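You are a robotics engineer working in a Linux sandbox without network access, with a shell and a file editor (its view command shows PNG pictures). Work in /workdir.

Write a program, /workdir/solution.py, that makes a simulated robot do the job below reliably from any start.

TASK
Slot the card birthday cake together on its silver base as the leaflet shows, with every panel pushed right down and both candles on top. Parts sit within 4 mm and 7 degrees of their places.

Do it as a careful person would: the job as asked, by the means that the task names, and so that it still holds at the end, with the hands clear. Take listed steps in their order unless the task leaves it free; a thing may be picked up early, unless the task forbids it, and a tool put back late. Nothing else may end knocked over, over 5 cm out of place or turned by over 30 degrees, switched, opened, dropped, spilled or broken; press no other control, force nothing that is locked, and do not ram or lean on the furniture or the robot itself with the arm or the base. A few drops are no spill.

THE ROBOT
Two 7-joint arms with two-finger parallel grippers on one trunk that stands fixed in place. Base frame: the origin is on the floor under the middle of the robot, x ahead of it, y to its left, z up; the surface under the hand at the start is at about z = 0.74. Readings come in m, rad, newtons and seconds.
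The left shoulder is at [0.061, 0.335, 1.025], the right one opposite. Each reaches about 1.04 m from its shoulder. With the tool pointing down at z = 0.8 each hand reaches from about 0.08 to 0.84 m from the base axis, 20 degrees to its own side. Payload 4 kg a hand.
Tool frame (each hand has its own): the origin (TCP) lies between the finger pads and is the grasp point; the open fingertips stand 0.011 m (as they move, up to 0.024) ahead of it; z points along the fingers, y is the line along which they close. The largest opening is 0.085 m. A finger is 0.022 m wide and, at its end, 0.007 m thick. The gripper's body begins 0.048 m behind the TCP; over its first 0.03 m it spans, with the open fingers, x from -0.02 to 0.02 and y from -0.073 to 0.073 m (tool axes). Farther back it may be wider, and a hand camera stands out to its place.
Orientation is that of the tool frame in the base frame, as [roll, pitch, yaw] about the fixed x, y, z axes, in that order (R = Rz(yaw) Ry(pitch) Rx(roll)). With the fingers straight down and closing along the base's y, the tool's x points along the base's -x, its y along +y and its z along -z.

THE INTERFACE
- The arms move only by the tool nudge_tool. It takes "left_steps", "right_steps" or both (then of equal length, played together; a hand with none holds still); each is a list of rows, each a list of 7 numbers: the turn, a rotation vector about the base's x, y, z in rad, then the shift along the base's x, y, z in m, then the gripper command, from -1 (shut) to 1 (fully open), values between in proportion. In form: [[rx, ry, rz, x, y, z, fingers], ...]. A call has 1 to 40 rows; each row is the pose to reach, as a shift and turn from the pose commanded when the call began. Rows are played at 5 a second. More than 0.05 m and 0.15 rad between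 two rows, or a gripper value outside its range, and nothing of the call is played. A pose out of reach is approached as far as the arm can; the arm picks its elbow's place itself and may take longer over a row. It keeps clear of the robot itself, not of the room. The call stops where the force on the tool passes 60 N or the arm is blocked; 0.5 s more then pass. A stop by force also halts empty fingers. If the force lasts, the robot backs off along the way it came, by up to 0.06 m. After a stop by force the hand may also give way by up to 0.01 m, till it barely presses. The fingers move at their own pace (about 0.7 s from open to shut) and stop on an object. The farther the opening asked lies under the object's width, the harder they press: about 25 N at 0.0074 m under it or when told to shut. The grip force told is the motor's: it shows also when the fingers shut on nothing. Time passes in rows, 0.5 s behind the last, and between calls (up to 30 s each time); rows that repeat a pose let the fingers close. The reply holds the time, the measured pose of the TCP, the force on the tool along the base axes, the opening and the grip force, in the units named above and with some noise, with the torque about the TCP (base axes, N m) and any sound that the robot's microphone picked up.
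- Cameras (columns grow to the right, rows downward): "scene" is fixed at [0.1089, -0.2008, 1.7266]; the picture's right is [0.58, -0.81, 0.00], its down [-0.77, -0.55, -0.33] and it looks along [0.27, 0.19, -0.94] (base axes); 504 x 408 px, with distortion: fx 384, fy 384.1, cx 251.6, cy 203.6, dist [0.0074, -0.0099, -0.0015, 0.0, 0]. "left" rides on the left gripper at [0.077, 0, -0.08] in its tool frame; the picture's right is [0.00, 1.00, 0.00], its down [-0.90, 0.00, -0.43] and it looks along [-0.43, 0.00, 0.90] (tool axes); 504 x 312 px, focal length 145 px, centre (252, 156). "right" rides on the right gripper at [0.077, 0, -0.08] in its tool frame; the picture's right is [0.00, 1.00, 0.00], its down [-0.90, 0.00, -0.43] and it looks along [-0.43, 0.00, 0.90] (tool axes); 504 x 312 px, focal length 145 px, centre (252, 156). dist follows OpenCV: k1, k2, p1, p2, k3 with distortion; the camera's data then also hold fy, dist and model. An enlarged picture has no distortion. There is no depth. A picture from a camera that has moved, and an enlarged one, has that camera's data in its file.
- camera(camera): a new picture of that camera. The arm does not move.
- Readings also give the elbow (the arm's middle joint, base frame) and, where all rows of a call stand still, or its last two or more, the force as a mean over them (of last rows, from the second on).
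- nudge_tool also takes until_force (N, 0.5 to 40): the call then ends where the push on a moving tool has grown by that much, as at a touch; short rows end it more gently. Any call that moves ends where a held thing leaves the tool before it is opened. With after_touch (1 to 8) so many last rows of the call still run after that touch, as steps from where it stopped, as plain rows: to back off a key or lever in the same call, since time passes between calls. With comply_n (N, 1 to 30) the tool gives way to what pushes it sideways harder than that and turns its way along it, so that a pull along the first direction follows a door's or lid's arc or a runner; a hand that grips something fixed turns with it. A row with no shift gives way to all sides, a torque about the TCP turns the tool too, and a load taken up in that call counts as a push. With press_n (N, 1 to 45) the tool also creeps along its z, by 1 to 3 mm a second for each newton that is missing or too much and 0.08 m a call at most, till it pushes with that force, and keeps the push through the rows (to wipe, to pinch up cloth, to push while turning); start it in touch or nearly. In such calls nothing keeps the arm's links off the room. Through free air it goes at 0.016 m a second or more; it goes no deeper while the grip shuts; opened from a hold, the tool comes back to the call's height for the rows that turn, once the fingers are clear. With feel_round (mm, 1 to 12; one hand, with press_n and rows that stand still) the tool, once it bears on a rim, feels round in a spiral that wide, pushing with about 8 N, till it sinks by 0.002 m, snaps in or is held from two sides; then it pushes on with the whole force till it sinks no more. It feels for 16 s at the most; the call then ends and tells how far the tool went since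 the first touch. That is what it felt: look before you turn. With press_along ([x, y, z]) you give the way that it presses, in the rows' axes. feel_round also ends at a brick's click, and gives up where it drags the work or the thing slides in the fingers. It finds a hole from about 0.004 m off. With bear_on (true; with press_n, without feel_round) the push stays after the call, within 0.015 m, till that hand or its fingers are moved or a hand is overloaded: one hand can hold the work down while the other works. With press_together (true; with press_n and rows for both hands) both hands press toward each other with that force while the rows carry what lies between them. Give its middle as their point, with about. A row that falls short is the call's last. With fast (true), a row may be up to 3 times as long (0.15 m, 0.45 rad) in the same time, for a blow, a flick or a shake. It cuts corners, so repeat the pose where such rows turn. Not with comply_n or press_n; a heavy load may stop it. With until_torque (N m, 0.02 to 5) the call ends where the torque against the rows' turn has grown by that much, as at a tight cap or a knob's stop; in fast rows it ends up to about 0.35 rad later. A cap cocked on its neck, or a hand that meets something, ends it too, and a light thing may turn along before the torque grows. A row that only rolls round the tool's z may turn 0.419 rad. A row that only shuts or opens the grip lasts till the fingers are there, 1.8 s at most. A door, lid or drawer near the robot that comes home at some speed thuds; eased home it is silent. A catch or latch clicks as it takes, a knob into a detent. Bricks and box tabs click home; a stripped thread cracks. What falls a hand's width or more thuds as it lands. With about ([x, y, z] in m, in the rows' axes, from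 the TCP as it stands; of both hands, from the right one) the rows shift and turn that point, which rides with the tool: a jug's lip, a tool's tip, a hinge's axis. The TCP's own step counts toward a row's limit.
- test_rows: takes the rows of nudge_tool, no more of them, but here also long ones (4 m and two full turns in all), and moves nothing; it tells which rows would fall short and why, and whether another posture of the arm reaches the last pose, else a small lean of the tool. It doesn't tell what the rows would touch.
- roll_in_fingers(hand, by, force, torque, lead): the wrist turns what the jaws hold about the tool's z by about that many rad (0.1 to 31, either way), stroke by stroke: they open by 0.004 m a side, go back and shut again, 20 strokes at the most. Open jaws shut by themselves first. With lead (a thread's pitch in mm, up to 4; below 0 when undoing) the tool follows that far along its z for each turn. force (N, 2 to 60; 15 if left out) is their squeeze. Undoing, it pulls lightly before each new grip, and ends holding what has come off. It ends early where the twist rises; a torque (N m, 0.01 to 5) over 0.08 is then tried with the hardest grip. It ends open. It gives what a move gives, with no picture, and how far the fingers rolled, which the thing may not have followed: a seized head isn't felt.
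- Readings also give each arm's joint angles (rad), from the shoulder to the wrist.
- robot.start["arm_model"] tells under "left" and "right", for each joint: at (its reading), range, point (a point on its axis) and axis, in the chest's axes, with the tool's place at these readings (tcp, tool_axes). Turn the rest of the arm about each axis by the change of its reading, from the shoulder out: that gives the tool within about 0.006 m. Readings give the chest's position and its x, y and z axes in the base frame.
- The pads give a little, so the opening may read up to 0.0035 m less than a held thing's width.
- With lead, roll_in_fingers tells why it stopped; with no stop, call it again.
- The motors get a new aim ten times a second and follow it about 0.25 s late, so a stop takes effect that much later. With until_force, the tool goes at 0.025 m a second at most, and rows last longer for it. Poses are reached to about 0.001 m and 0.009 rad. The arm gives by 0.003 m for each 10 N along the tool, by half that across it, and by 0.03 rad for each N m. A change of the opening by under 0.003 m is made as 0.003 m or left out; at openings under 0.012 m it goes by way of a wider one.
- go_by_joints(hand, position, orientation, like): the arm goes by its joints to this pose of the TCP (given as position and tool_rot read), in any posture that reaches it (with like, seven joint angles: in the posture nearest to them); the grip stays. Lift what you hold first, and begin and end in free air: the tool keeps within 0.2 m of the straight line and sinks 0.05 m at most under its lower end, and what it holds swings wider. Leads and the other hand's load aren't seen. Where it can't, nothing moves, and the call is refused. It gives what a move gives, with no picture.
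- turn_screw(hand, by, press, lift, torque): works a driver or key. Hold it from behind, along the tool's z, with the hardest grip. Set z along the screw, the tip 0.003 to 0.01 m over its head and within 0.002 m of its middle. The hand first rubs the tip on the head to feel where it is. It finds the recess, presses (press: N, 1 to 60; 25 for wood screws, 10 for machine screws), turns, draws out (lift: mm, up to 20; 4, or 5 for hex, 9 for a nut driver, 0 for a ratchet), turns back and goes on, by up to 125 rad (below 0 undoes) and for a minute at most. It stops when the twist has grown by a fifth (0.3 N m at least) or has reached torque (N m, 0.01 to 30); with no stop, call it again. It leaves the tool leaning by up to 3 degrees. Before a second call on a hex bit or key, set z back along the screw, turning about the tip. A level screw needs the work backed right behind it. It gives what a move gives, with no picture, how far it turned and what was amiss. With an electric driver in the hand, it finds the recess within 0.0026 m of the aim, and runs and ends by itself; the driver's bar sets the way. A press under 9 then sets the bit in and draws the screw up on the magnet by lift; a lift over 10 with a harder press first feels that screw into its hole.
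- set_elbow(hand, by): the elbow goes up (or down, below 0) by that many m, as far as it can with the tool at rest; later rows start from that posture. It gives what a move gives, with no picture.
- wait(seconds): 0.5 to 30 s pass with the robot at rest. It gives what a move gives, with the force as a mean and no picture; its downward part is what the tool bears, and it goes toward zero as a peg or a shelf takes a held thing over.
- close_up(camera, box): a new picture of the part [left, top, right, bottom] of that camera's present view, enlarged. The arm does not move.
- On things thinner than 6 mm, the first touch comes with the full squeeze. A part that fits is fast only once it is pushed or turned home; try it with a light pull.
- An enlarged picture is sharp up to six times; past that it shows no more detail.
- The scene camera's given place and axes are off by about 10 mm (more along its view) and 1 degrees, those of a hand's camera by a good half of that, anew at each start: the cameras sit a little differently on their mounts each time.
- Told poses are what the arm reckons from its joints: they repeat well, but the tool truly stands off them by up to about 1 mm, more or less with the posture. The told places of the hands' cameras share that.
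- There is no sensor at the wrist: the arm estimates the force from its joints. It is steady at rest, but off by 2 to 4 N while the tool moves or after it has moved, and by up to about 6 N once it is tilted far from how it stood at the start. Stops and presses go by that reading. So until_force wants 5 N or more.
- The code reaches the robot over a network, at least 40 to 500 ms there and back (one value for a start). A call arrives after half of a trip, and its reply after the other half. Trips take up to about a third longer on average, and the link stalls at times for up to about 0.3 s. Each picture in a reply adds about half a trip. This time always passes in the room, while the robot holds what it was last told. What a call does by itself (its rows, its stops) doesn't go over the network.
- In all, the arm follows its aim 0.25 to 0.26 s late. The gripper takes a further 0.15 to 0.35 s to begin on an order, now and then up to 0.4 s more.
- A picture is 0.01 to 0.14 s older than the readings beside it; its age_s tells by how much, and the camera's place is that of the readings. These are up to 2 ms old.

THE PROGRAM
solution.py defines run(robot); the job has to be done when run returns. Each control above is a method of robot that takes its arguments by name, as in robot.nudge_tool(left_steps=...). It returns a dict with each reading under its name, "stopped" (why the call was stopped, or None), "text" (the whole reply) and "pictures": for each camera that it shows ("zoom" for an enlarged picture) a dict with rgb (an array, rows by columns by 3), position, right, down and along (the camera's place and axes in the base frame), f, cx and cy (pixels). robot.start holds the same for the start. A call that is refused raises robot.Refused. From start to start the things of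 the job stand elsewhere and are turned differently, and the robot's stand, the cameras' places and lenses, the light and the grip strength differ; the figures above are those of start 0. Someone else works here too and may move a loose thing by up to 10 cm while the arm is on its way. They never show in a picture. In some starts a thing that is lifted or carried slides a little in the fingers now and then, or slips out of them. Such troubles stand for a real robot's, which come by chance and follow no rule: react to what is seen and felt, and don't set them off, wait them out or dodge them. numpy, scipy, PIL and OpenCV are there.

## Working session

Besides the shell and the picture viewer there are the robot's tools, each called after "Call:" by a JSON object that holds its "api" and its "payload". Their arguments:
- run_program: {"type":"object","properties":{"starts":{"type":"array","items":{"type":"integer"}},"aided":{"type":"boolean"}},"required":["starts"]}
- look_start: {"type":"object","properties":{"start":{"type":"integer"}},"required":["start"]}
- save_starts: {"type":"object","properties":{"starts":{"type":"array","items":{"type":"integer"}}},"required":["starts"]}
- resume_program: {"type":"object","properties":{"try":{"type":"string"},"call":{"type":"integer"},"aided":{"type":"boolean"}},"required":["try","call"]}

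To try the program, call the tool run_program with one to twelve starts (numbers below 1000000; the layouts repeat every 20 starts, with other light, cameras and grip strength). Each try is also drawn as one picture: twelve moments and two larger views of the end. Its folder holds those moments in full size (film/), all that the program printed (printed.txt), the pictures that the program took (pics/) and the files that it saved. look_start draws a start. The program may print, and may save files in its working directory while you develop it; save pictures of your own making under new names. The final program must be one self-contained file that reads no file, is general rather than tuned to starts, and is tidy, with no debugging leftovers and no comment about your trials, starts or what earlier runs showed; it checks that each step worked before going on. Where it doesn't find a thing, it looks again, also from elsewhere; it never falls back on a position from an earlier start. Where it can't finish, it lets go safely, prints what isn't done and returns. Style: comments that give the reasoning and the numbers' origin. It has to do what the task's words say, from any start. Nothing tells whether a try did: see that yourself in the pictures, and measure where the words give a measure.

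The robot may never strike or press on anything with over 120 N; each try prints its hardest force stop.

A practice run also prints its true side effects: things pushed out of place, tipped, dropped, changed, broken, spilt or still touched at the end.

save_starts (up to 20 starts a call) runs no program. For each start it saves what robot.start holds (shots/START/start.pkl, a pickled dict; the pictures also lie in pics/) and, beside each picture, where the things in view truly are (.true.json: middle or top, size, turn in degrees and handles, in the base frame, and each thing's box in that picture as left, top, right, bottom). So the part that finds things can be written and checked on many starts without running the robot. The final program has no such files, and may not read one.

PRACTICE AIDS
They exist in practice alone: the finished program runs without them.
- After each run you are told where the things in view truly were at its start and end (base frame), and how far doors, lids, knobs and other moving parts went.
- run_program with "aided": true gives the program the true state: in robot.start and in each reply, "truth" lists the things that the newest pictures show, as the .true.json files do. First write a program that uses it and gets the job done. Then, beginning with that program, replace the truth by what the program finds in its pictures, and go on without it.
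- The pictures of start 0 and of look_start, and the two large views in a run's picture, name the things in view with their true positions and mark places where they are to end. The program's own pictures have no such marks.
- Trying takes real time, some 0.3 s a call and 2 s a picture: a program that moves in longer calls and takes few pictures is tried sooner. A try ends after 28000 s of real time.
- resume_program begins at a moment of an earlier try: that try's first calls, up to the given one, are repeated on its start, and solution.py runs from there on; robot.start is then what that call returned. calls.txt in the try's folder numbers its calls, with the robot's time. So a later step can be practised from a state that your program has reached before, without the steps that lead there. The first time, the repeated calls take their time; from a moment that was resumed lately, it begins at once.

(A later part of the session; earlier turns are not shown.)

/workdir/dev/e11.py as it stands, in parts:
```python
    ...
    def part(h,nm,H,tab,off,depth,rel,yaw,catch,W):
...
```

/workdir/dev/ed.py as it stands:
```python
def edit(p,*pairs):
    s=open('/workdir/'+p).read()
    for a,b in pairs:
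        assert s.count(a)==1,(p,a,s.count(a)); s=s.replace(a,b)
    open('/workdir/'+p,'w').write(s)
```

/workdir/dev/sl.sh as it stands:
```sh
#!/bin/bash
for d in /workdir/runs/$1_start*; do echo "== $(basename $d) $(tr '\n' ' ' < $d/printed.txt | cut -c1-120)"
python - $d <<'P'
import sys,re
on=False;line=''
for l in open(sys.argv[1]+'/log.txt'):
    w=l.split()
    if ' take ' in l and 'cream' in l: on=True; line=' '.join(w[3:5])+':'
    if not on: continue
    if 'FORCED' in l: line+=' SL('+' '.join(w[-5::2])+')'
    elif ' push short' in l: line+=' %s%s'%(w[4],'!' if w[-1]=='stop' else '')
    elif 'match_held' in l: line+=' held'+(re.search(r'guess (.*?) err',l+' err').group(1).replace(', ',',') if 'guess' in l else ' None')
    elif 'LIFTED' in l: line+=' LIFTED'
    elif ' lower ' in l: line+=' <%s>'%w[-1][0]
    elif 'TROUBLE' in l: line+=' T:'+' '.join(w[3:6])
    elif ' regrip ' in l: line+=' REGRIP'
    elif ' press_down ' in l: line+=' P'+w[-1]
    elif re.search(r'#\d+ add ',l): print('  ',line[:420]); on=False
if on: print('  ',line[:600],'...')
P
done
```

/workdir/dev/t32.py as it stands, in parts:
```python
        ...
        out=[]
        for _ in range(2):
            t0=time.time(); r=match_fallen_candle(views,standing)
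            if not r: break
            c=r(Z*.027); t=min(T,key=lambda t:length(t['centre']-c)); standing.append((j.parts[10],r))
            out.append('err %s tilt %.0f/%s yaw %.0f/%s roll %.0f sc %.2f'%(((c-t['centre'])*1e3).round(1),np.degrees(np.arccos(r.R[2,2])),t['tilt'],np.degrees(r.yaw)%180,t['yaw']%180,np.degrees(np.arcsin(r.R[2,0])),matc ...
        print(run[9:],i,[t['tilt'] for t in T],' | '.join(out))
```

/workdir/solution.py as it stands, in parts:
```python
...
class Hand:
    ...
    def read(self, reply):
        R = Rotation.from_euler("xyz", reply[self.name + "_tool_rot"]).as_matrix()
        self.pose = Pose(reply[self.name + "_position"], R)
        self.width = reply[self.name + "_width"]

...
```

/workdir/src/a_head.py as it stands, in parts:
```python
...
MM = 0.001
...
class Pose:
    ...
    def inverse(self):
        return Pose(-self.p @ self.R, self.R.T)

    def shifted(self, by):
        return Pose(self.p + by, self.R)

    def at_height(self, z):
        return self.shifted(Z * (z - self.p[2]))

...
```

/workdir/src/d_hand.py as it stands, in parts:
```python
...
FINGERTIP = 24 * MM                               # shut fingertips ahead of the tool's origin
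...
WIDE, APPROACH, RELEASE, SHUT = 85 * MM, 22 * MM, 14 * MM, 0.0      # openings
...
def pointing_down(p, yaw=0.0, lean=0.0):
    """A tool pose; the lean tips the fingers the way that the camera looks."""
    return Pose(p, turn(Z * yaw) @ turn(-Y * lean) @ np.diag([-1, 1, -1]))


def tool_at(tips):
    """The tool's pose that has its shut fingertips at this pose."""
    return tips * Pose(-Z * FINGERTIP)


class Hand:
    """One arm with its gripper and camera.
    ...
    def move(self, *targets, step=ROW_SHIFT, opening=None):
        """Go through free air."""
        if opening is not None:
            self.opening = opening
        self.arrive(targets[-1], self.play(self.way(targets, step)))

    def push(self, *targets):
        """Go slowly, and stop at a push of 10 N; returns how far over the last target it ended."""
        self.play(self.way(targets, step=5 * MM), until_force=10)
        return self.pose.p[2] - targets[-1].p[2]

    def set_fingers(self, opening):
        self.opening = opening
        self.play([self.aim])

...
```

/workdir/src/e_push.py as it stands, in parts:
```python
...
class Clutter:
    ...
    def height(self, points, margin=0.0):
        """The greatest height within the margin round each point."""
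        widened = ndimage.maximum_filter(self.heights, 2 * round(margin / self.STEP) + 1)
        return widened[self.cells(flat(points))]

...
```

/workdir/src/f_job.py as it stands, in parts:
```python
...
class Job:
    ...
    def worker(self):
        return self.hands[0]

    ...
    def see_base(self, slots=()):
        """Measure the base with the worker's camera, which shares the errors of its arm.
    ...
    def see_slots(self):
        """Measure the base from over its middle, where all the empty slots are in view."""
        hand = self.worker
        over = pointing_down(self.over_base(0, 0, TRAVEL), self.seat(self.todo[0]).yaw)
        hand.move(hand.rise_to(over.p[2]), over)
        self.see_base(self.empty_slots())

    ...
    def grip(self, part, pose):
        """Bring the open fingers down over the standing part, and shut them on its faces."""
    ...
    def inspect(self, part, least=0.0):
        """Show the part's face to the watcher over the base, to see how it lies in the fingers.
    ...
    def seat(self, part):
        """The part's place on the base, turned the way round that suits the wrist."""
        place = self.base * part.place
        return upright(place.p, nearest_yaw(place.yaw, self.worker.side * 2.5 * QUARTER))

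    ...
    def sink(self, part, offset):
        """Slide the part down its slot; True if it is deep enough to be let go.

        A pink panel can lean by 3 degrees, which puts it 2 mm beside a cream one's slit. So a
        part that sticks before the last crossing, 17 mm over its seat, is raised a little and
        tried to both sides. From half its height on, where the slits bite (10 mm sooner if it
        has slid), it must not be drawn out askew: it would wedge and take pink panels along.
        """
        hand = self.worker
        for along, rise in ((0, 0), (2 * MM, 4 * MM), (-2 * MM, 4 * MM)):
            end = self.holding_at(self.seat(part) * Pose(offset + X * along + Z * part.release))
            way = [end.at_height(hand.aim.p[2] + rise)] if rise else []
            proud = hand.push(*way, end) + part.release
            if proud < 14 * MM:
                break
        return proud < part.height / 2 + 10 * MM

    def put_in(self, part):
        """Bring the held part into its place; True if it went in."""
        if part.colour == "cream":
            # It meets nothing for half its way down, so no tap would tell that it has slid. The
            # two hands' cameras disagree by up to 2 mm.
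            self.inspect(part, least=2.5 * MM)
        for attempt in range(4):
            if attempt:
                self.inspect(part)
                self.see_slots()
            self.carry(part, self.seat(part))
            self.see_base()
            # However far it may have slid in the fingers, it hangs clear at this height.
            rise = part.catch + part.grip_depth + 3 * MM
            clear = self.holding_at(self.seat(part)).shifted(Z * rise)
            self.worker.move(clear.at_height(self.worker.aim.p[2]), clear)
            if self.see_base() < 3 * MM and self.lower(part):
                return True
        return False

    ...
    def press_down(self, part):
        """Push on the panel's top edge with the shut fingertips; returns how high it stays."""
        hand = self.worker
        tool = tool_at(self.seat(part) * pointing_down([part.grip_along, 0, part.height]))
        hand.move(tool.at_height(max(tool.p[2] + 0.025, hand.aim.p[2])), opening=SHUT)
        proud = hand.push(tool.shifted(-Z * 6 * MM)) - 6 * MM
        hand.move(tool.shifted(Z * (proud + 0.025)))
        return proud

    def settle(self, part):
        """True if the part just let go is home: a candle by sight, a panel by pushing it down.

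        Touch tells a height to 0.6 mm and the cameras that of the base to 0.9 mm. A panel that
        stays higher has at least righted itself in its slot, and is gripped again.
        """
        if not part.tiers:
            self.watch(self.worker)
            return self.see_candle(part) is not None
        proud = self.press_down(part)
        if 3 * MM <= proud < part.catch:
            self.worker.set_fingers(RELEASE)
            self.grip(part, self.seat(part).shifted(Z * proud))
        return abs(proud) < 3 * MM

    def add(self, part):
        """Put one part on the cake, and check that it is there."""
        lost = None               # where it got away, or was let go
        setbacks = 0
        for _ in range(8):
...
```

```bash
cd /workdir && PYTHONPATH=dev python3 - <<'E'
from ed import edit
edit('src/f_job.py',
('''        tried to both sides. From half its height on, where the slits bite (10 mm sooner if it
        has slid), it must not be drawn out askew: it would wedge and take pink panels along.
        """
''','''        tried to both sides. The slits bite at half its height. Before that it would topple if
        let go; after that, drawn out askew, it would wedge and take pink panels along.
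        """
'''),
('''            if proud < 14 * MM:
                break
        return proud < part.height / 2 + 10 * MM
''','''            if proud < 14 * MM:
                return True
        return proud < part.height / 2 - 3 * MM
'''),
('''        """Bring the held part into its place; True if it went in."""
        if part.colour == "cream":
            # It meets nothing for half its way down, so no tap would tell that it has slid. The
            # two hands' cameras disagree by up to 2 mm.
            self.inspect(part, least=2.5 * MM)
        for attempt in range(4):
            if attempt:
                self.inspect(part)
                self.see_slots()
''','''        """Bring the held part into its place; False if it wants a fresh grip for that."""
        hand = self.worker
        for attempt in range(4):
            if attempt:
                self.inspect(part)
                self.see_slots()
            elif part.colour == "cream":
                # It meets nothing for half its way down, so no tap would tell that it has slid.
                # The two hands' cameras disagree by up to 2.5 mm.
                self.inspect(part, least=3 * MM)
            if part.height - hand.held.inverse()(Z * FINGERTIP)[2] < part.grip_depth / 2:
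                return False                      # it hangs by too little to be pushed
'''),
('''            self.worker.move(clear.at_height(self.worker.aim.p[2]), clear)
''','''            hand.move(clear.at_height(hand.aim.p[2]), clear)
'''),
('''        """Push on the panel's top edge with the shut fingertips; returns how high it stays."""
        hand = self.worker
        tool = tool_at(self.seat(part) * pointing_down([part.grip_along, 0, part.height]))
        hand.move(tool.at_height(max(tool.p[2] + 0.025, hand.aim.p[2])), opening=SHUT)
        proud = hand.push(tool.shifted(-Z * 6 * MM)) - 6 * MM
        hand.move(tool.shifted(Z * (proud + 0.025)))
        return proud
''','''        """Push on the panel's top edge with the shut fingertips; returns how high it stays.

        They go 8 mm under its place at most, so None means that they met nothing.
        """
        hand = self.worker
        tool = tool_at(self.seat(part) * pointing_down([part.grip_along, 0, part.height]))
        over = tool.at_height(max(tool.p[2] + 0.025, hand.aim.p[2]))
        hand.move(over, over, opening=SHUT)
        proud = hand.push(tool.shifted(-Z * 8 * MM)) - 8 * MM
        hand.move(tool.shifted(Z * (max(proud, 0) + 0.025)))
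        return proud if proud > -4.5 * MM else None
'''),
('''        Touch tells a height to 0.6 mm and the cameras that of the base to 0.9 mm. A panel that
        stays higher has at least righted itself in its slot, and is gripped again.
        """
''','''        A panel that is home reads 1 mm low, give or take 1 mm. One that stays high in its slot
        has at least righted itself there, and is gripped again.
        """
'''),
('''        proud = self.press_down(part)
        if 3 * MM <= proud < part.catch:
            self.worker.set_fingers(RELEASE)
            self.grip(part, self.seat(part).shifted(Z * proud))
        return abs(proud) < 3 * MM
''','''        proud = self.press_down(part)
        if proud is None and self.see_base() > 2 * MM:    # the base was shoved along
            proud = self.press_down(part)
        if proud is None:
            return False
        if 3 * MM <= proud < min(part.catch, part.height / 2):
            self.worker.set_fingers(RELEASE)
            self.grip(part, self.seat(part).shifted(Z * proud))
        return proud < 3 * MM
'''))
E
cat >> dev/x20.py <<'E'
_pl=Hand.play
def _cplay(h,poses,**o):
    if _ST['clock']>1100: raise SystemError('time cap')
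    return _pl(h,poses,**o)
Hand.play=_cplay
E
sed -n '/def sink/,/# ---- the candles/p' src/f_job.py
```

```text
    def sink(self, part, offset):
        """Slide the part down its slot; True if it is deep enough to be let go.

        A pink panel can lean by 3 degrees, which puts it 2 mm beside a cream one's slit. So a
        part that sticks before the last crossing, 17 mm over its seat, is raised a little and
        tried to both sides. The slits bite at half its height. Before that it would topple if
        let go; after that, drawn out askew, it would wedge and take pink panels along.
        """
        hand = self.worker
        for along, rise in ((0, 0), (2 * MM, 4 * MM), (-2 * MM, 4 * MM)):
            end = self.holding_at(self.seat(part) * Pose(offset + X * along + Z * part.release))
            way = [end.at_height(hand.aim.p[2] + rise)] if rise else []
            proud = hand.push(*way, end) + part.release
            if proud < 14 * MM:
                return True
        return proud < part.height / 2 - 3 * MM

    def put_in(self, part):
        """Bring the held part into its place; False if it wants a fresh grip for that."""
        hand = self.worker
        for attempt in range(4):
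            if attempt:
                self.inspect(part)
                self.see_slots()
            elif part.colour == "cream":
                # It meets nothing for half its way down, so no tap would tell that it has slid.
                # The two hands' cameras disagree by up to 2.5 mm.
                self.inspect(part, least=3 * MM)
            if part.height - hand.held.inverse()(Z * FINGERTIP)[2] < part.grip_depth / 2:
                return False                      # it hangs by too little to be pushed
            self.carry(part, self.seat(part))
            self.see_base()
            # However far it may have slid in the fingers, it hangs clear at this height.
            rise = part.catch + part.grip_depth + 3 * MM
            clear = self.holding_at(self.seat(part)).shifted(Z * rise)
            hand.move(clear.at_height(hand.aim.p[2]), clear)
            if self.see_base() < 3 * MM and self.lower(part):
                return True
        return False

    def let_go(self):
        """Take any push off, open just enough, and draw the fingers straight up."""
        hand = self.worker
        hand.held = None
        hand.play([hand.pose])
        hand.set_fingers(max(RELEASE, hand.opening))
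        hand.move(hand.aim.shifted(Z * 0.035), step=0.02)

    def press_down(self, part):
        """Push on the panel's top edge with the shut fingertips; returns how high it stays.

        They go 8 mm under its place at most, so None means that they met nothing.
        """
        hand = self.worker
        tool = tool_at(self.seat(part) * pointing_down([part.grip_along, 0, part.height]))
        over = tool.at_height(max(tool.p[2] + 0.025, hand.aim.p[2]))
        hand.move(over, over, opening=SHUT)
        proud = hand.push(tool.shifted(-Z * 8 * MM)) - 8 * MM
        hand.move(tool.shifted(Z * (max(proud, 0) + 0.025)))
        return proud if proud > -4.5 * MM else None

    def settle(self, part):
        """True if the part just let go is home: a candle by sight, a panel by pushing it down.

        A panel that is home reads 1 mm low, give or take 1 mm. One that stays high in its slot
        has at least righted itself there, and is gripped again.
        """
        if not part.tiers:
            self.watch(self.worker)
            return self.see_candle(part) is not None
        proud = self.press_down(part)
        if proud is None and self.see_base() > 2 * MM:    # the base was shoved along
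            proud = self.press_down(part)
        if proud is None:
            return False
        if 3 * MM <= proud < min(part.catch, part.height / 2):
            self.worker.set_fingers(RELEASE)
            self.grip(part, self.seat(part).shifted(Z * proud))
        return proud < 3 * MM

    def add(self, part):
        """Put one part on the cake, and check that it is there."""
        lost = None               # where it got away, or was let go
        setbacks = 0
        for _ in range(8):
            try:
                if self.worker.held:
                    self.regrip(part)
                elif lost is None:
                    self.fetch(part)
                elif not self.retrieve(part, lost, 0.19):
                    # Over its place it may have dropped right in.
                    if abs(flat(lost - self.seat(part).p)) < 0.06 and self.settle(part):
                        return
                    if not self.worker.held:
                        self.fetch(part)
                if self.put_in(part):
                    lost = self.seat(part).p
                    self.let_go()
                    if self.settle(part):
                        return
            except Slipped:
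                lost = self.worker.pose.p
            except (Trouble, self.robot.Refused) as trouble:
                setbacks += 1
                if setbacks == 3 or isinstance(trouble, Lost):
                    raise
        raise Trouble(f"the {part.name} would not go into its place")

    # ---- the candles
```

```bash
cd /workdir && PYTHONPATH=dev python3 - <<'E'
from ed import edit
edit('src/f_job.py',
('''        """Push on the panel's top edge with the shut fingertips; returns how high it stays.

        They go 8 mm under its place at most, so None means that they met nothing.
        """
''','''        """Push on the panel's top edge with the shut fingertips; returns how high it stays."""
'''),
('''        proud = hand.push(tool.shifted(-Z * 8 * MM)) - 8 * MM
        hand.move(tool.shifted(Z * (max(proud, 0) + 0.025)))
        return proud if proud > -4.5 * MM else None
''','''        proud = hand.push(tool.shifted(-Z * 6 * MM)) - 6 * MM
        hand.move(over)
        return proud
'''),
('''        A panel that is home reads 1 mm low, give or take 1 mm. One that stays high in its slot
        has at least righted itself there, and is gripped again.
''','''        Under the push a panel that is home reads 1 mm low, give or take 1 mm; a miss reads 6 mm
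        low. One that stays high in its slot has at least righted itself, and is gripped again.
'''),
('''        proud = self.press_down(part)
        if proud is None and self.see_base() > 2 * MM:    # the base was shoved along
            proud = self.press_down(part)
        if proud is None:
            return False
        if 3 * MM <= proud < min(part.catch, part.height / 2):
            self.worker.set_fingers(RELEASE)
            self.grip(part, self.seat(part).shifted(Z * proud))
        return proud < 3 * MM
''','''        for _ in range(2):
            proud = self.press_down(part)
            if abs(proud + MM) < 3.5 * MM:
                return True
            if self.see_base() < 2 * MM:          # if it was shoved, the push came down beside
                break
        if 0 < proud < min(part.catch, part.height / 2):
            self.worker.set_fingers(RELEASE)
            self.grip(part, self.seat(part).shifted(Z * proud))
        return False
'''))
E
(cat src/*.py dev/wrap.py; sed 's/@WHEN@/late/' dev/x20.py) > solution.py; python -c "import ast;ast.parse(open('solution.py').read())"
```

```text
(no output)
```

Call:
{"api": "run_program", "payload": {"starts": [312,314,315,318,317,316], "aided": true}}

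```text
start 312: the program ran to its end; ended at 74 s after 54 calls; force stops 0; side effects: none; picture: runs/064_start312/film.png
truly, at the start (base frame, m): low pink card panel middle [0.378, 0.405, 0.771], turned -90.0 degrees; medium pink card panel middle [0.547, 0.405, 0.785], turned -90.0 degrees; tall pink card panel middle [0.603, 0.405, 0.798], turned -90.0 degrees; medium pink card panel middle [0.491, 0.405, 0.785], turned -90.0 degrees; low pink card panel middle [0.434, 0.405, 0.771], turned -90.0 degrees; low cream card panel middle [0.434, -0.175, 0.767], turned -90.0 degrees; medium cream card panel middle [0.49, -0.175, 0.781], turned -90.0 degrees; tall cream card panel middle [0.602, -0.175, 0.794], turned -90.0 degrees; medium cream card panel middle [0.546, -0.175, 0.781], turned -90.0 degrees; low cream card panel middle [0.378, -0.175, 0.767], turned -90.0 degrees; card candle middle [0.375, 0.155, 0.777], turned -90.0 degrees; card candle middle [0.375, 0.075, 0.777], turned -90.0 degrees; blue project board middle [0.49, 0.115, 0.751], turned -90.0 degrees; slotted silver base middle [0.515, 0.115, 0.756], turned -90.0 degrees; birthday cake leaflet middle [0.806, 0.153, 0.873], turned -85.0 degrees
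truly, at the end (base frame, m): low pink card panel middle [0.378, 0.405, 0.771], turned -90.0 degrees; medium pink card panel middle [0.547, 0.405, 0.785], turned -90.0 degrees; tall pink card panel middle [0.603, 0.405, 0.798], turned -90.0 degrees; medium pink card panel middle [0.491, 0.405, 0.785], turned -90.0 degrees; low pink card panel middle [0.434, 0.405, 0.771], turned -90.0 degrees; low cream card panel middle [0.434, -0.175, 0.767], turned -90.0 degrees; medium cream card panel middle [0.49, -0.175, 0.781], turned -90.0 degrees; tall cream card panel middle [0.602, -0.175, 0.794], turned -90.0 degrees; medium cream card panel middle [0.546, -0.175, 0.781], turned -90.0 degrees; low cream card panel middle [0.378, -0.175, 0.767], turned -90.0 degrees; card candle middle [0.375, 0.155, 0.777], turned -90.0 degrees; card candle middle [0.375, 0.075, 0.777], turned -90.0 degrees; slotted silver base middle [0.515, 0.115, 0.756], turned -90.0 degrees; blue project board middle [0.49, 0.115, 0.751], turned -90.0 degrees
The cake is not finished: the base is not in view.
Not put in: tall pink panel, medium pink panel, medium pink panel, low pink panel, low pink panel, tall cream panel, medium cream panel, medium cream panel, low cream panel, low cream panel, candle, candle

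start 314: the program ran to its end; ended at 489 s after 288 calls; force stops 0; side effects: none; picture: runs/064_start314/film.png
truly, at the start (base frame, m): low pink card panel middle [0.278, 0.305, 0.771], turned -90.0 degrees; medium pink card panel middle [0.447, 0.305, 0.785], turned -90.0 degrees; tall pink card panel middle [0.503, 0.305, 0.798], turned -90.0 degrees; medium pink card panel middle [0.391, 0.305, 0.785], turned -90.0 degrees; low pink card panel middle [0.334, 0.305, 0.771], turned -90.0 degrees; low cream card panel middle [0.334, -0.275, 0.767], turned -90.0 degrees; medium cream card panel middle [0.39, -0.275, 0.781], turned -90.0 degrees; tall cream card panel middle [0.502, -0.275, 0.794], turned -90.0 degrees; medium cream card panel middle [0.446, -0.275, 0.781], turned -90.0 degrees; low cream card panel middle [0.278, -0.275, 0.767], turned -90.0 degrees; card candle middle [0.275, 0.055, 0.777], turned -90.0 degrees; card candle middle [0.275, -0.025, 0.777], turned -90.0 degrees; birthday cake leaflet middle [0.705, 0.075, 0.873], turned -83.0 degrees; slotted silver base middle [0.415, 0.015, 0.756], turned -90.0 degrees; blue project board middle [0.39, 0.015, 0.751], turned -90.0 degrees
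truly, at the end (base frame, m): low pink card panel middle [0.361, 0.024, 0.774], turned -90.0 degrees; medium pink card panel middle [0.449, 0.024, 0.788], turned -90.0 degrees; tall pink card panel middle [0.419, 0.024, 0.801], turned -90.0 degrees; medium pink card panel middle [0.389, 0.024, 0.788], turned -90.0 degrees; low pink card panel middle [0.477, 0.024, 0.774], turned -90.0 degrees; low cream card panel middle [0.419, 0.082, 0.779], turned 0.0 degrees; medium cream card panel middle [0.42, -0.006, 0.793], turned 0.0 degrees; tall cream card panel middle [0.419, 0.024, 0.806], turned 0.0 degrees; medium cream card panel middle [0.419, 0.054, 0.793], turned 0.0 degrees; low cream card panel middle [0.42, -0.034, 0.779], turned 0.0 degrees; card candle middle [0.275, 0.055, 0.777], turned -90.0 degrees; card candle middle [0.275, -0.025, 0.777], turned -90.0 degrees; slotted silver base middle [0.419, 0.024, 0.756], turned -90.0 degrees; blue project board middle [0.39, 0.015, 0.751], turned -90.0 degrees; birthday cake leaflet middle [0.705, 0.075, 0.873], turned -83.0 degrees
The cake is not finished: candles left out.
Not put in: candle, candle

start 315: the program ran to its end; ended at 456 s after 282 calls; force stops 0; side effects: none; picture: runs/064_start315/film.png
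truly, at the start (base frame, m): low pink card panel middle [0.378, 0.355, 0.771], turned -90.0 degrees; medium pink card panel middle [0.547, 0.355, 0.785], turned -90.0 degrees; tall pink card panel middle [0.603, 0.355, 0.798], turned -90.0 degrees; medium pink card panel middle [0.491, 0.355, 0.785], turned -90.0 degrees; low pink card panel middle [0.434, 0.355, 0.771], turned -90.0 degrees; low cream card panel middle [0.434, -0.225, 0.767], turned -90.0 degrees; medium cream card panel middle [0.49, -0.225, 0.781], turned -90.0 degrees; tall cream card panel middle [0.602, -0.225, 0.794], turned -90.0 degrees; medium cream card panel middle [0.546, -0.225, 0.781], turned -90.0 degrees; low cream card panel middle [0.378, -0.225, 0.767], turned -90.0 degrees; card candle middle [0.375, 0.105, 0.777], turned -90.0 degrees; card candle middle [0.375, 0.025, 0.777], turned -90.0 degrees; slotted silver base middle [0.515, 0.065, 0.756], turned -90.0 degrees; blue project board middle [0.49, 0.065, 0.751], turned -90.0 degrees; birthday cake leaflet middle [0.805, 0.116, 0.873], turned -101.0 degrees
truly, at the end (base frame, m): low pink card panel middle [0.459, 0.066, 0.774], turned -90.0 degrees; medium pink card panel middle [0.547, 0.066, 0.788], turned -90.0 degrees; tall pink card panel middle [0.517, 0.066, 0.801], turned -90.0 degrees; medium pink card panel middle [0.487, 0.067, 0.788], turned -90.0 degrees; low pink card panel middle [0.575, 0.066, 0.774], turned -90.0 degrees; low cream card panel middle [0.517, 0.124, 0.779], turned 0.0 degrees; medium cream card panel middle [0.517, 0.036, 0.793], turned 0.0 degrees; tall cream card panel middle [0.517, 0.066, 0.806], turned 0.0 degrees; medium cream card panel middle [0.517, 0.096, 0.793], turned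 0.0 degrees; low cream card panel middle [0.517, 0.008, 0.779], turned 0.0 degrees; card candle middle [0.375, 0.105, 0.777], turned -90.0 degrees; card candle middle [0.375, 0.025, 0.777], turned -90.0 degrees; slotted silver base middle [0.517, 0.066, 0.756], turned -90.0 degrees; blue project board middle [0.49, 0.065, 0.751], turned -90.0 degrees; birthday cake leaflet middle [0.805, 0.116, 0.873], turned -101.0 degrees
The cake is not finished: candles left out.
Not put in: candle, candle

start 318: the program ran to its end; ended at 485 s after 304 calls; force stops 0; side effects: none; picture: runs/064_start318/film.png
truly, at the start (base frame, m): low pink card panel middle [0.428, 0.355, 0.771], turned -90.0 degrees; medium pink card panel middle [0.597, 0.355, 0.785], turned -90.0 degrees; tall pink card panel middle [0.653, 0.355, 0.798], turned -90.0 degrees; medium pink card panel middle [0.541, 0.355, 0.785], turned -90.0 degrees; low pink card panel middle [0.484, 0.355, 0.771], turned -90.0 degrees; low cream card panel middle [0.484, -0.225, 0.767], turned -90.0 degrees; medium cream card panel middle [0.54, -0.225, 0.781], turned -90.0 degrees; tall cream card panel middle [0.652, -0.225, 0.794], turned -90.0 degrees; medium cream card panel middle [0.596, -0.225, 0.781], turned -90.0 degrees; low cream card panel middle [0.428, -0.225, 0.767], turned -90.0 degrees; card candle middle [0.425, 0.105, 0.777], turned -90.0 degrees; card candle middle [0.425, 0.025, 0.777], turned -90.0 degrees; slotted silver base middle [0.565, 0.065, 0.756], turned -90.0 degrees; blue project board middle [0.54, 0.065, 0.751], turned -90.0 degrees; birthday cake leaflet middle [0.863, 0.095, 0.873], turned -97.0 degrees
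truly, at the end (base frame, m): low pink card panel middle [0.504, 0.075, 0.774], turned -91.0 degrees; medium pink card panel middle [0.592, 0.074, 0.789], turned -91.0 degrees; tall pink card panel middle [0.562, 0.074, 0.801], turned -91.0 degrees; medium pink card panel middle [0.532, 0.075, 0.788], turned -91.0 degrees; low pink card panel middle [0.62, 0.073, 0.774], turned -91.0 degrees; low cream card panel middle [0.563, 0.132, 0.779], turned -1.0 degrees; medium cream card panel middle [0.562, 0.044, 0.793], turned -1.0 degrees; tall cream card panel middle [0.562, 0.074, 0.806], turned -1.0 degrees; medium cream card panel middle [0.563, 0.104, 0.793], turned -1.0 degrees; low cream card panel middle [0.561, 0.016, 0.779], turned -1.0 degrees; card candle middle [0.425, 0.105, 0.777], turned -90.0 degrees; card candle middle [0.425, 0.025, 0.777], turned -90.0 degrees; slotted silver base middle [0.562, 0.074, 0.756], turned -91.0 degrees; blue project board middle [0.54, 0.065, 0.751], turned -90.0 degrees
The cake is not finished: candles left out.
Not put in: candle, candle

start 317: the program ran to its end; ended at 548 s after 294 calls; force stops 0; side effects: none; picture: runs/064_start317/film.png
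truly, at the start (base frame, m): low pink card panel middle [0.428, 0.355, 0.771], turned -90.0 degrees; medium pink card panel middle [0.597, 0.355, 0.785], turned -90.0 degrees; tall pink card panel middle [0.653, 0.355, 0.798], turned -90.0 degrees; medium pink card panel middle [0.541, 0.355, 0.785], turned -90.0 degrees; low pink card panel middle [0.484, 0.355, 0.771], turned -90.0 degrees; low cream card panel middle [0.484, -0.225, 0.767], turned -90.0 degrees; medium cream card panel middle [0.54, -0.225, 0.781], turned -90.0 degrees; tall cream card panel middle [0.652, -0.225, 0.794], turned -90.0 degrees; medium cream card panel middle [0.596, -0.225, 0.781], turned -90.0 degrees; low cream card panel middle [0.428, -0.225, 0.767], turned -90.0 degrees; card candle middle [0.425, 0.105, 0.777], turned -90.0 degrees; card candle middle [0.425, 0.025, 0.777], turned -90.0 degrees; slotted silver base middle [0.565, 0.065, 0.756], turned -90.0 degrees; blue project board middle [0.54, 0.065, 0.751], turned -90.0 degrees; birthday cake leaflet middle [0.859, -0.023, 0.873], turned -95.0 degrees
truly, at the end (base frame, m): low pink card panel middle [0.513, 0.067, 0.774], turned -90.0 degrees; medium pink card panel middle [0.601, 0.068, 0.788], turned -90.0 degrees; tall pink card panel middle [0.571, 0.067, 0.801], turned -90.0 degrees; medium pink card panel middle [0.541, 0.067, 0.788], turned -90.0 degrees; low pink card panel middle [0.629, 0.067, 0.774], turned -90.0 degrees; low cream card panel middle [0.571, 0.125, 0.779], turned 0.0 degrees; medium cream card panel middle [0.571, 0.037, 0.793], turned 0.0 degrees; tall cream card panel middle [0.571, 0.067, 0.806], turned 0.0 degrees; medium cream card panel middle [0.571, 0.097, 0.793], turned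 0.0 degrees; low cream card panel middle [0.572, 0.009, 0.779], turned 0.0 degrees; card candle middle [0.425, 0.105, 0.777], turned -90.0 degrees; card candle middle [0.425, 0.025, 0.777], turned -90.0 degrees; slotted silver base middle [0.571, 0.067, 0.756], turned -90.0 degrees; birthday cake leaflet middle [0.859, -0.023, 0.873], turned -95.0 degrees; blue project board middle [0.54, 0.065, 0.751], turned -90.0 degrees
The cake is not finished: candles left out.
Not put in: candle, candle

start 316: the program crashed; ended at 1103 s after 573 calls; force stops 0; side effects: cake cream1 is still touched; picture: runs/064_start316/film.png
truly, at the start (base frame, m): low pink card panel middle [0.328, 0.255, 0.771], turned -90.0 degrees; medium pink card panel middle [0.497, 0.255, 0.785], turned -90.0 degrees; tall pink card panel middle [0.553, 0.255, 0.798], turned -90.0 degrees; medium pink card panel middle [0.441, 0.255, 0.785], turned -90.0 degrees; low pink card panel middle [0.384, 0.255, 0.771], turned -90.0 degrees; low cream card panel middle [0.384, -0.325, 0.767], turned -90.0 degrees; medium cream card panel middle [0.44, -0.325, 0.781], turned -90.0 degrees; tall cream card panel middle [0.552, -0.325, 0.794], turned -90.0 degrees; medium cream card panel middle [0.496, -0.325, 0.781], turned -90.0 degrees; low cream card panel middle [0.328, -0.325, 0.767], turned -90.0 degrees; card candle middle [0.325, 0.005, 0.777], turned -90.0 degrees; card candle middle [0.325, -0.075, 0.777], turned -90.0 degrees; slotted silver base middle [0.465, -0.035, 0.756], turned -90.0 degrees; blue project board middle [0.44, -0.035, 0.751], turned -90.0 degrees; birthday cake leaflet middle [0.724, 0.073, 0.873], turned -91.0 degrees
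truly, at the end (base frame, m): low pink card panel middle [0.41, -0.034, 0.775], turned -92.0 degrees; medium pink card panel middle [0.497, -0.036, 0.789], turned -92.0 degrees; tall pink card panel middle [0.467, -0.036, 0.802], turned -92.0 degrees; medium pink card panel middle [0.437, -0.035, 0.789], turned -92.0 degrees; low pink card panel middle [0.526, -0.037, 0.775], turned -92.0 degrees; low cream card panel middle [0.384, -0.325, 0.767], turned -90.0 degrees; medium cream card panel middle [0.466, -0.066, 0.802], turned -1.0 degrees; tall cream card panel middle [0.468, -0.036, 0.806], turned -1.0 degrees; medium cream card panel middle [0.469, -0.006, 0.793], turned 179.0 degrees; low cream card panel middle [0.328, -0.325, 0.767], turned -90.0 degrees; card candle middle [0.325, 0.005, 0.777], turned -90.0 degrees; card candle middle [0.325, -0.075, 0.777], turned -90.0 degrees; slotted silver base middle [0.468, -0.035, 0.756], turned -92.0 degrees; blue project board middle [0.44, -0.035, 0.751], turned -90.0 degrees; birthday cake leaflet middle [0.724, 0.073, 0.873], turned -91.0 degrees
Traceback (most recent call last):
  File "solution.py", line 2032, in run
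    _run2(robot)
    ~~~~~^^^^^^^
  File "solution.py", line 1985, in run
    try: _run(_Rec(robot))
         ~~~~^^^^^^^^^^^^^
  File "solution.py", line 1909, in run
    job.do()
    ~~~~~~^^
  File "solution.py", line 1219, in do
    self.add(self.todo[0])
    ~~~~~~~~^^^^^^^^^^^^^^
  File "solution.py", line 2027, in _sadd
    _add(job,part)
    ~~~~^^^^^^^^^^
  File "solution.py", line 1954, in g
    t=_time.process_time(); r=f(*a,**k)
                              ~^^^^^^^^
  File "solution.py", line 1604, in add
    self.let_go()
    ~~~~~~~~~~~^^
  File "solution.py", line 1552, in let_go
    hand.play([hand.pose])
    ~~~~~~~~~^^^^^^^^^^^^^
  File "solution.py", line 2035, in _cplay
    if _ST['clock']>1100: raise SystemError('time cap')
                          ^^^^^^^^^^^^^^^^^^^^^^^^^^^^^
SystemError: time cap
```

```bash
cd /workdir && cp old/final_run058_059.py solution.py; dev/sl.sh 064
```

```text
== 064_start312 The cake is not finished: the base is not in view. Not put in: tall pink panel, medium pink panel, medium pink panel, lo
== 064_start314 The cake is not finished: candles left out. Not put in: candle, candle 
   tall cream: held[1.3,0.8,-0.7] tilt 0.1 SL(-5.1 2.0 -1.5) -0.4 69.3! 27.1! 27.3! <T> 4.6! P-1.4
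   medium cream: held[1.3,0.3,-1.1] tilt -0.0 SL(-3.6 6.5 -0.3) -0.2 13.5! 6.7! <T> 4.1 P-1.9
   medium cream: held[1.3,0.1,-0.8] tilt 0.1 SL(5.7 4.7 -0.8) -0.3 31.0! 31.0! 12.0! <T> 0.1 P-5.9 4.7! P-1.3
   low cream: held[1.4,0.9,-0.9] tilt 0.5 SL(5.8 5.0 0.4) -0.0 17.2! 19.7! 19.0! <F> held[1.7,1.0,-6.2] tilt -5.4 -1.0 -0.7 <T> 4.4 P-1.6
   low cream: held[1.5,0.2,-0.4] tilt 0.3 SL(4.3 2.3 1.8) -0.4 -0.2 <T> 4.6! P-1.4
== 064_start315 The cake is not finished: candles left out. Not put in: candle, candle 
   tall cream: held[0.0,0.8,1.7] tilt 0.0 SL(-4.5 6.9 0.2) -0.0 43.7! 43.5! 43.7! <F> held[-0.1,0.7,-5.3] tilt 4.5 -0.5 -0.6 <T> 5.3! P-0.7
   medium cream: held[-0.4,0.5,1.8] tilt -0.0 SL(3.8 3.7 1.3) -0.1 4.0 <T> 5.0 P-1.0
   medium cream: held[-0.3,0.4,1.6] tilt 0.0 SL(3.9 3.7 -1.2) -0.6 2.0 <T> 5.3 P-0.7
   low cream: held[0.1,0.4,1.7] tilt 0.2 SL(2.5 6.2 0.4) -0.5 19.8! 2.3 <T> 5.2 P-0.8
   low cream: held[-0.5,0.5,1.2] tilt 0.1 SL(4.1 5.1 0.5) -0.0 20.4! 12.4! 3.3 <T> 5.3! P-0.7
== 064_start316 Traceback (most recent call last):   File "<frozen runpy>", line 203, in _run_module_as_main   File "<frozen runpy>", li
   tall cream: held[0.6,-0.5,-1.6] tilt 0.0 SL(4.4 6.8 -1.2) -0.2 43.6! 43.7! 43.6! <F> held[-0.5,-0.3,-7.9] tilt -4.0 -0.6 -0.5 <T> 4.4! P-1.6
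   medium cream: T:it slipped out 0.2 0.3 -0.2 -0.1 0.1 -0.0 -0.2 -0.1 2.7 0.3 2.4 2.4 0.3 0.6 0.6 2.5 0.4 1.0 2.6 2.5 0.4 0.3 0.4 0.4 2.6 2.4 0.4 0.7 0.4 0.5 0.4 0.5 0.6 2.5 0.4 0.4 0.5 2.5 0.4 0.4 0.6 -0.3 held[0.2,-0.3,-4.7] tilt -0.0 3.4! 13.6! T:the fingers missed 2.6 0.4 2.5 2.5 0.5 0.5 0.6 0.3 0.4 2.0 0.3 0.5 0.5 0.3 2.5 0.4 1.2 0.4 0.7 0.4 2.5 0.4 0.4 2.7! 1.8 0.3 1.2 0.4 0.5 0.5 0.4 2.7! 0.3 0.3 0.0 0.3 -0.2 he
   medium cream: held[0.4,-0.1,-1.6] tilt 0.0 SL(4.3 5.8 -1.8) -0.0 38.1! 36.1! 30.5! <F> held[0.5,-0.6,-8.7] tilt -0.3 0.9 0.8 <T> ...
== 064_start317 The cake is not finished: candles left out. Not put in: candle, candle 
   tall cream: held[0.7,1.3,0.6] tilt -0.1 SL(4.0 4.9 0.5) 0.1 -0.3 <T> 5.4 P-0.6
   medium cream: held[0.6,0.8,0.6] tilt 0.0 SL(-5.4 3.8 1.2) -0.2 30.6! 30.4! 30.6! <F> held[1.7,1.1,-3.0] tilt 5.3 -0.5 -0.1 <T> 5.4 P-0.6
   medium cream: held[0.6,0.7,0.6] tilt 0.0 SL(-4.8 3.8 -1.1) -0.3 30.4! 15.6! 12.5! <T> 5.7 P-0.3
   low cream: held[0.3,0.9,0.9] tilt 0.2 SL(3.6 3.7 -1.6) -0.1 15.0! 15.2! 15.0! <F> held[-1.0,0.8,-3.7] tilt -3.5 -0.3 -1.0 <T> 5.5 P-0.5
   low cream: held[0.5,1.2,1.1] tilt 0.2 SL(-4.4 3.6 0.9) -0.1 15.6! 0.0 <T> 4.7 P-1.3
== 064_start318 The cake is not finished: candles left out. Not put in: candle, candle 
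   tall cream: held[1.6,1.0,-1.1] tilt 0.2 SL(5.6 3.1 1.0) 0.0 65.4! 59.0! 58.8! <F> held[6.2,0.8,-1.9] tilt -1.3 0.5 0.1 <T> 3.7 P-2.3
   medium cream: held[1.8,0.6,-1.0] tilt 0.1 SL(2.6 5.2 0.6) 0.2 0.9 <T> 3.7 P-2.3
   medium cream: held[1.9,0.6,-1.1] tilt 0.2 SL(3.5 4.3 -0.7) -0.5 26.1! 1.6 <T> 3.8 P-2.2
   low cream: held[1.9,0.9,-1.0] tilt 0.5 SL(4.0 2.1 1.0) -0.2 13.9! 13.9! 15.2! <F> held[3.1,1.3,-2.6] tilt -3.5 -0.5 -0.6 <T> 3.9 P-2.1
   low cream: held[1.8,1.4,-0.4] tilt 0.5 SL(4.8 5.1 1.9) -0.3 17.4! 17.1! 18.7! <F> held[4.0,0.8,-5.6] tilt -4.2 -0.5 -0.8 <T> 3.7 P-2.3
```

```bash
cd /workdir && cut -c1-200 runs/064_start312/log.txt | grep -v "swing None" | head -50; sed -n '/^def base_outline/,/^def board_area/p' src/*.py; sed -n '/^class Edges/,/^def base_outline/p' src/*.py
```

```text
   8.4 #1 unwind left off [-0.1, 0.3, -0.2] q [0.115, 0.194, 0.054, 1.531, -0.01, 1.421, -0.061] 
  16.1 #2 unwind right off [0.0, -0.1, 0.0] q [0.12, 0.192, 0.061, 1.532, -0.012, 1.421, -0.058] 
  32.1 #15 fit_mount mount [-1.0, 3.3, -5.2] base [514.0, 115.5, 762.2] yaw -0.0063 good 0.98 n [210, 210, 210, 210] err [-1.0, 0.5, 0.2] tyaw -90.0 ttilt 0 
  36.8 #16 unwind left off [-0.2, 0.3, -0.3] q [-0.073, 0.361, 0.143, 1.361, -0.051, 1.424, 0.211] 
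  51.4 #26 fit_mount mount [4.6, -1.7, -15.6] base [513.4, 114.2, 764.6] yaw -0.0044 good 1.00 n [210, 210, 210, 210] err [-1.6, -0.8, 2.6] tyaw -90.0 ttilt 0 
  55.0 #27 unwind right off [0.1, 0.2, -0.1] q [0.436, 0.405, 0.175, 1.29, -0.066, 1.452, -0.271] 
  55.8 #29 unwind left off [-0.4, 0.4, -0.4] q [-0.072, 0.358, 0.141, 1.358, -0.049, 1.429, 0.208] 
  55.8 #30 survey tall pink panel [] 
  55.8 #30 survey tall pink panel [([86.0, 291.0], -90), ([34.0, 291.0], -90), ([-20.0, 292.0], -90), ([-69.0, 293.0], -90), ([-121.0, 292.0], -90)] 
  55.8 #30 survey medium pink panel [] 
  55.8 #30 survey medium pink panel [([33.0, 292.0], -90), ([-23.0, 292.0], -90), ([86.0, 291.0], -90), ([-74.0, 293.0], -90), ([-129.0, 292.0], -91)] 
  55.8 #30 survey medium pink panel [] 
  55.8 #30 survey medium pink panel [([33.0, 292.0], -90), ([-23.0, 292.0], -90), ([86.0, 291.0], -90), ([-74.0, 293.0], -90), ([-129.0, 292.0], -91)] 
  55.8 #30 survey low pink panel [] 
  55.8 #30 survey low pink panel [([-80.0, 293.0], -90), ([-136.0, 293.0], -90), ([32.0, 292.0], -90), ([-27.0, 292.0], -90), ([86.0, 291.0], -90)] 
  55.8 #30 survey low pink panel [] 
  55.8 #30 survey low pink panel [([-80.0, 293.0], -90), ([-136.0, 293.0], -90), ([32.0, 292.0], -90), ([-27.0, 292.0], -90), ([86.0, 291.0], -90)] 
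  55.8 #30 survey tall cream panel [([84.0, -289.0], -90), ([33.0, -289.0], -90), ([-21.0, -289.0], -90), ([-69.0, -289.0], -90), ([-121.0, -288.0], -91)] 
  55.8 #30 survey medium cream panel [([31.0, -289.0], -90), ([-25.0, -289.0], -90), ([85.0, -289.0], -91), ([-74.0, -289.0], -90), ([-129.0, -288.0], -90)] 
  55.8 #30 survey medium cream panel [([31.0, -289.0], -90), ([-25.0, -289.0], -90), ([85.0, -289.0], -91), ([-74.0, -289.0], -90), ([-129.0, -288.0], -90)] 
  55.8 #30 survey low cream panel [([-81.0, -288.0], -90), ([-136.0, -288.0], -91), ([29.0, -289.0], -90), ([-28.0, -288.0], -90), ([85.0, -289.0], -90)] 
  55.8 #30 survey low cream panel [([-81.0, -288.0], -90), ([-136.0, -288.0], -91), ([29.0, -289.0], -90), ([-28.0, -288.0], -90), ([85.0, -289.0], -90)] 
  55.8 #30 survey candle [([-141.0, 42.0], 90), ([-141.0, -38.0], 90)] 
  55.8 #30 survey candle [([-141.0, 42.0], 90), ([-141.0, -38.0], 90)] 
  61.5 #32 track_base None 
  61.5 #34 track_base None 
  61.5 #36 track_base None 
  61.5 TROUBLE #37 the base is not in view
  63.1 #39 track_base None 
  63.1 #41 track_base None 
  63.1 #43 track_base None 
  63.1 TROUBLE #44 the base is not in view
  64.8 #46 track_base None 
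  64.8 #48 track_base None 
  64.8 #50 track_base None 
  64.8 TROUBLE #51 the base is not in view
  72.9 #53 unwind left off [-0.3, -0.7, 0.4] q [-0.056, 0.36, 0.169, 1.356, -0.061, 1.433, 0.223] 
  73.7 #54 unwind right off [-0.2, 0.2, -0.1] q [0.44, 0.407, 0.173, 1.286, -0.066, 1.454, -0.276] 
def base_outline(slots=()):
    """The rim (120 points) and these slots; normals point from the bright top into the dark."""
    angles = np.linspace(0, 2 * np.pi, 120, endpoint=False)
    normals = list(np.c_[np.cos(angles), np.sin(angles), 0 * angles])
    points = [normal * BASE_RADIUS for normal in normals]
    for x, side in itertools.product(slots, (-1, 1)):
        for y in np.linspace(-0.42, 0.42, 8) * SLOT_LENGTH:
            points.append([x + side * SLOT_WIDTH / 2, y, 0])
            normals.append(-side * X)
        points.append([x, side * SLOT_LENGTH / 2, 0])
        normals.append(-side * Y)
    return np.array(points), np.array(normals), Z


def spot_base(view, near, radius):
    """Middle of the best disc of the base's size with blue board all round it, and its score."""
    step, ring = 2 * MM, 16 * MM
    places = grid(near, radius + BASE_RADIUS + ring, step)
    board = view.sample(view.board(), places, outside=0.5)
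    beyond = length(grid([0, 0, 0], BASE_RADIUS + ring, step)) - BASE_RADIUS
    outer, inner = (beyond > step) & (beyond < ring), (beyond < -step) & (beyond > -ring)
    kernel = outer / outer.sum() - inner / inner.sum()
    score = cv2.filter2D(board, -1, kernel.astype(np.float32))
    best = np.unravel_index(score.argmax(), score.shape)
    return places[best], score[best]


def slot_yaw(view, base, slots):
    """The turn of the base, from where it is thought to be, at which its slots look darkest."""
    along = np.linspace(-0.4, 0.4, 9) * SLOT_LENGTH
    lines = (slots[:, None, None] * X + along[:, None] * Y).reshape(-1, 3)
    widened = ndimage.minimum_filter(view.brightness(), 5)
    yaws = np.radians(np.arange(-90, 90))
    light = [view.sample(widened, base(lines @ turn(Z * yaw).T), outside=1).mean() for yaw in yaws]
    return yaws[np.argmin(ndimage.gaussian_filter1d(light, 1.5, mode="wrap"))]


def empty_base_edges(view, near):
    """Rim and slots of the empty base in a picture from a camera that is not yet calibrated.

    Such a camera may be 0.02 m and 0.03 rad off, so all six changes are left free.
    """
    light = view.brightness()
    base = upright(spot_base(view, near.p, 0.03)[0], near.yaw)
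    base, _ = fit_outline(view, light, BASE_CONTRAST, base, base_outline(),
                          [0.02, 0.02, 0.02, 0.01, 0.01, 0], [20 * MM, 8 * MM, 4 * MM, 2 * MM])
    base = base.yawed(slot_yaw(view, base, SLOTS))
    base, edges = fit_outline(view, light, BASE_CONTRAST, base, base_outline(SLOTS),
                              [0.02, 0.02, 0.02, 0.03, 0.03, 0.03], [2.8 * MM, 1.4 * MM, 1.4 * MM])
    return upright(base.p, base.yaw), edges


def fit_mount(sightings, base):
    """The camera's mount and the level base that explain all the sightings, and the misfits."""
    def poses(x):
        return Pose().varied(x[:6]), base.varied([*x[6:9], 0, 0, x[9]])

    def misfit(x):
        mount, place = poses(x)
        return np.concatenate([edges.misfit(place, edges.view.told * mount) for edges in sightings])

    spread = np.repeat([0.01, 0.02], 3)           # how far mounts are said to be off
    fit = least_squares(lambda x: np.r_[misfit(x), 0.2 * x[:6] / spread], np.zeros(10),
                        loss="soft_l1", f_scale=0.2, x_scale=MM)
    return *poses(fit.x), misfit(fit.x)


def track_base(view, base, slots):
    """The base near its last place, by its rim and its empty slots; None if it isn't there.

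    With all panels in, half of the rim's 120 points still show.
    """
    light = view.brightness()
    base, rim = fit_outline(view, light, BASE_CONTRAST, base, base_outline(),
                            [5 * MM, 5 * MM, 0, 0, 0, 0], [5 * MM, 2 * MM])
    if rim.agreeing(base) < 35:
        return None
    if not len(slots):
        return base
    for turned in (0, slot_yaw(view, base, slots)):
        fitted, edges = fit_outline(view, light, BASE_CONTRAST, base.yawed(turned),
                                    base_outline(slots), [2 * MM, 2 * MM, 0, 0, 0, 0.02],
                                    [2 * MM, 1.4 * MM])
        on_slots = length(edges.points) < BASE_RADIUS - MM
        if (abs(edges.misfit(fitted)[on_slots]) < 0.5).sum() > 12 * len(slots):     # of 18 each
            return fitted
    return None


def align_base(view, base):
    """The base, turned to suit the pink panels if they are off by more than their slots allow.

    Projected onto one level, their level edges keep their direction, and make the sharpest
    stripes when summed along it.
    """
    places, pink = grid(Z * TIER_TOPS[0], 0.065, MM), view.pink()

    def sharpness(yaw):
        stripes = view.sample(pink, base(places @ turn(Z * yaw).T), outside=0).mean(axis=1)
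        return np.sum(np.diff(stripes) ** 2)

    yaw = 0
    for degrees in (np.arange(-90, 90), np.arange(-1, 1, 0.1)):
        yaw = max(yaw + np.radians(degrees), key=sharpness)
    return base.yawed(yaw) if abs(yaw) > (SLOT_WIDTH - CARD) / TAB_WIDTH else base


# -------------------------------------------------------------------------- seeing the parts

def board_area(view, places):
class Edges:
    """Edge points of a flat thing (in its own frame) and the pixels where they were seen."""
    view: View
    points: np.ndarray
    normals: np.ndarray
    face: np.ndarray
    pixels: np.ndarray

    def misfit(self, pose, camera=None):
        """How far each edge lies from where the pose puts it, in mm."""
        camera = pose.inverse() * (camera or self.view.camera)
        rays = self.view.rays(self.pixels) @ camera.R.T
        reach = ((self.points - camera.p) @ self.face) / (rays @ self.face)
        seen = camera.p + rays * reach[:, None]
        return ((seen - self.points) * self.normals).sum(axis=1) / MM

    def agreeing(self, pose, within=0.5):
        return (abs(self.misfit(pose)) < within).sum()


def find_edges(view, channel, least, pose, outline, reach):
    """Look along each normal of the outline for the steepest fall, of at least that height."""
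    points, normals, face = outline
    steps, step = np.linspace(-reach, reach, 41, retstep=True)
    profiles = view.sample(channel, pose(points[:, None] + normals[:, None] * steps[:, None]))
    blur = max(1.5, 0.4 * MM / step)              # about a pixel
    fall = ndimage.gaussian_filter1d(profiles, blur, axis=1, order=1, mode="nearest")
    fall *= -blur * np.sqrt(2 * np.pi)            # a sharp step now reads as its height
    seen = np.isfinite(fall).all(axis=1)
    fall = np.nan_to_num(fall)
    best = fall.argmax(axis=1)
    seen &= (best > 0) & (best < len(steps) - 1) & (fall.max(axis=1) > least)
    before, peak, after = (fall[seen, best[seen] + k] for k in (-1, 0, 1))
    offset = steps[best[seen]] + step / 2 * (before - after) / (before - 2 * peak + after - 1e-9)
    pixels = view.project(pose(points[seen] + normals[seen] * offset[:, None]))
    return Edges(view, points[seen], normals[seen], face, pixels)


def fit_outline(view, channel, least, pose, outline, freedom, reaches):
    """Draw the pose onto the outline's edges, searching less widely each time."""
    for reach in reaches:
        edges = find_edges(view, channel, least, pose, outline, reach)
        if len(edges.points) >= 8:
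            pose = fit_pose(pose, edges.misfit, freedom)
    return pose, edges


# -------------------------------------------------------------------------- seeing the base

BASE_BOX = corners([-0.1, -0.1, 0], [0.1, 0.1, 0])
BASE_CONTRAST = 0.04      # the shaded silver is still this much brighter than board and slots
DISC_SCORE = 0.35         # an empty base scores about 0.9, one with panels on it 0.5


def base_outline(slots=()):
```

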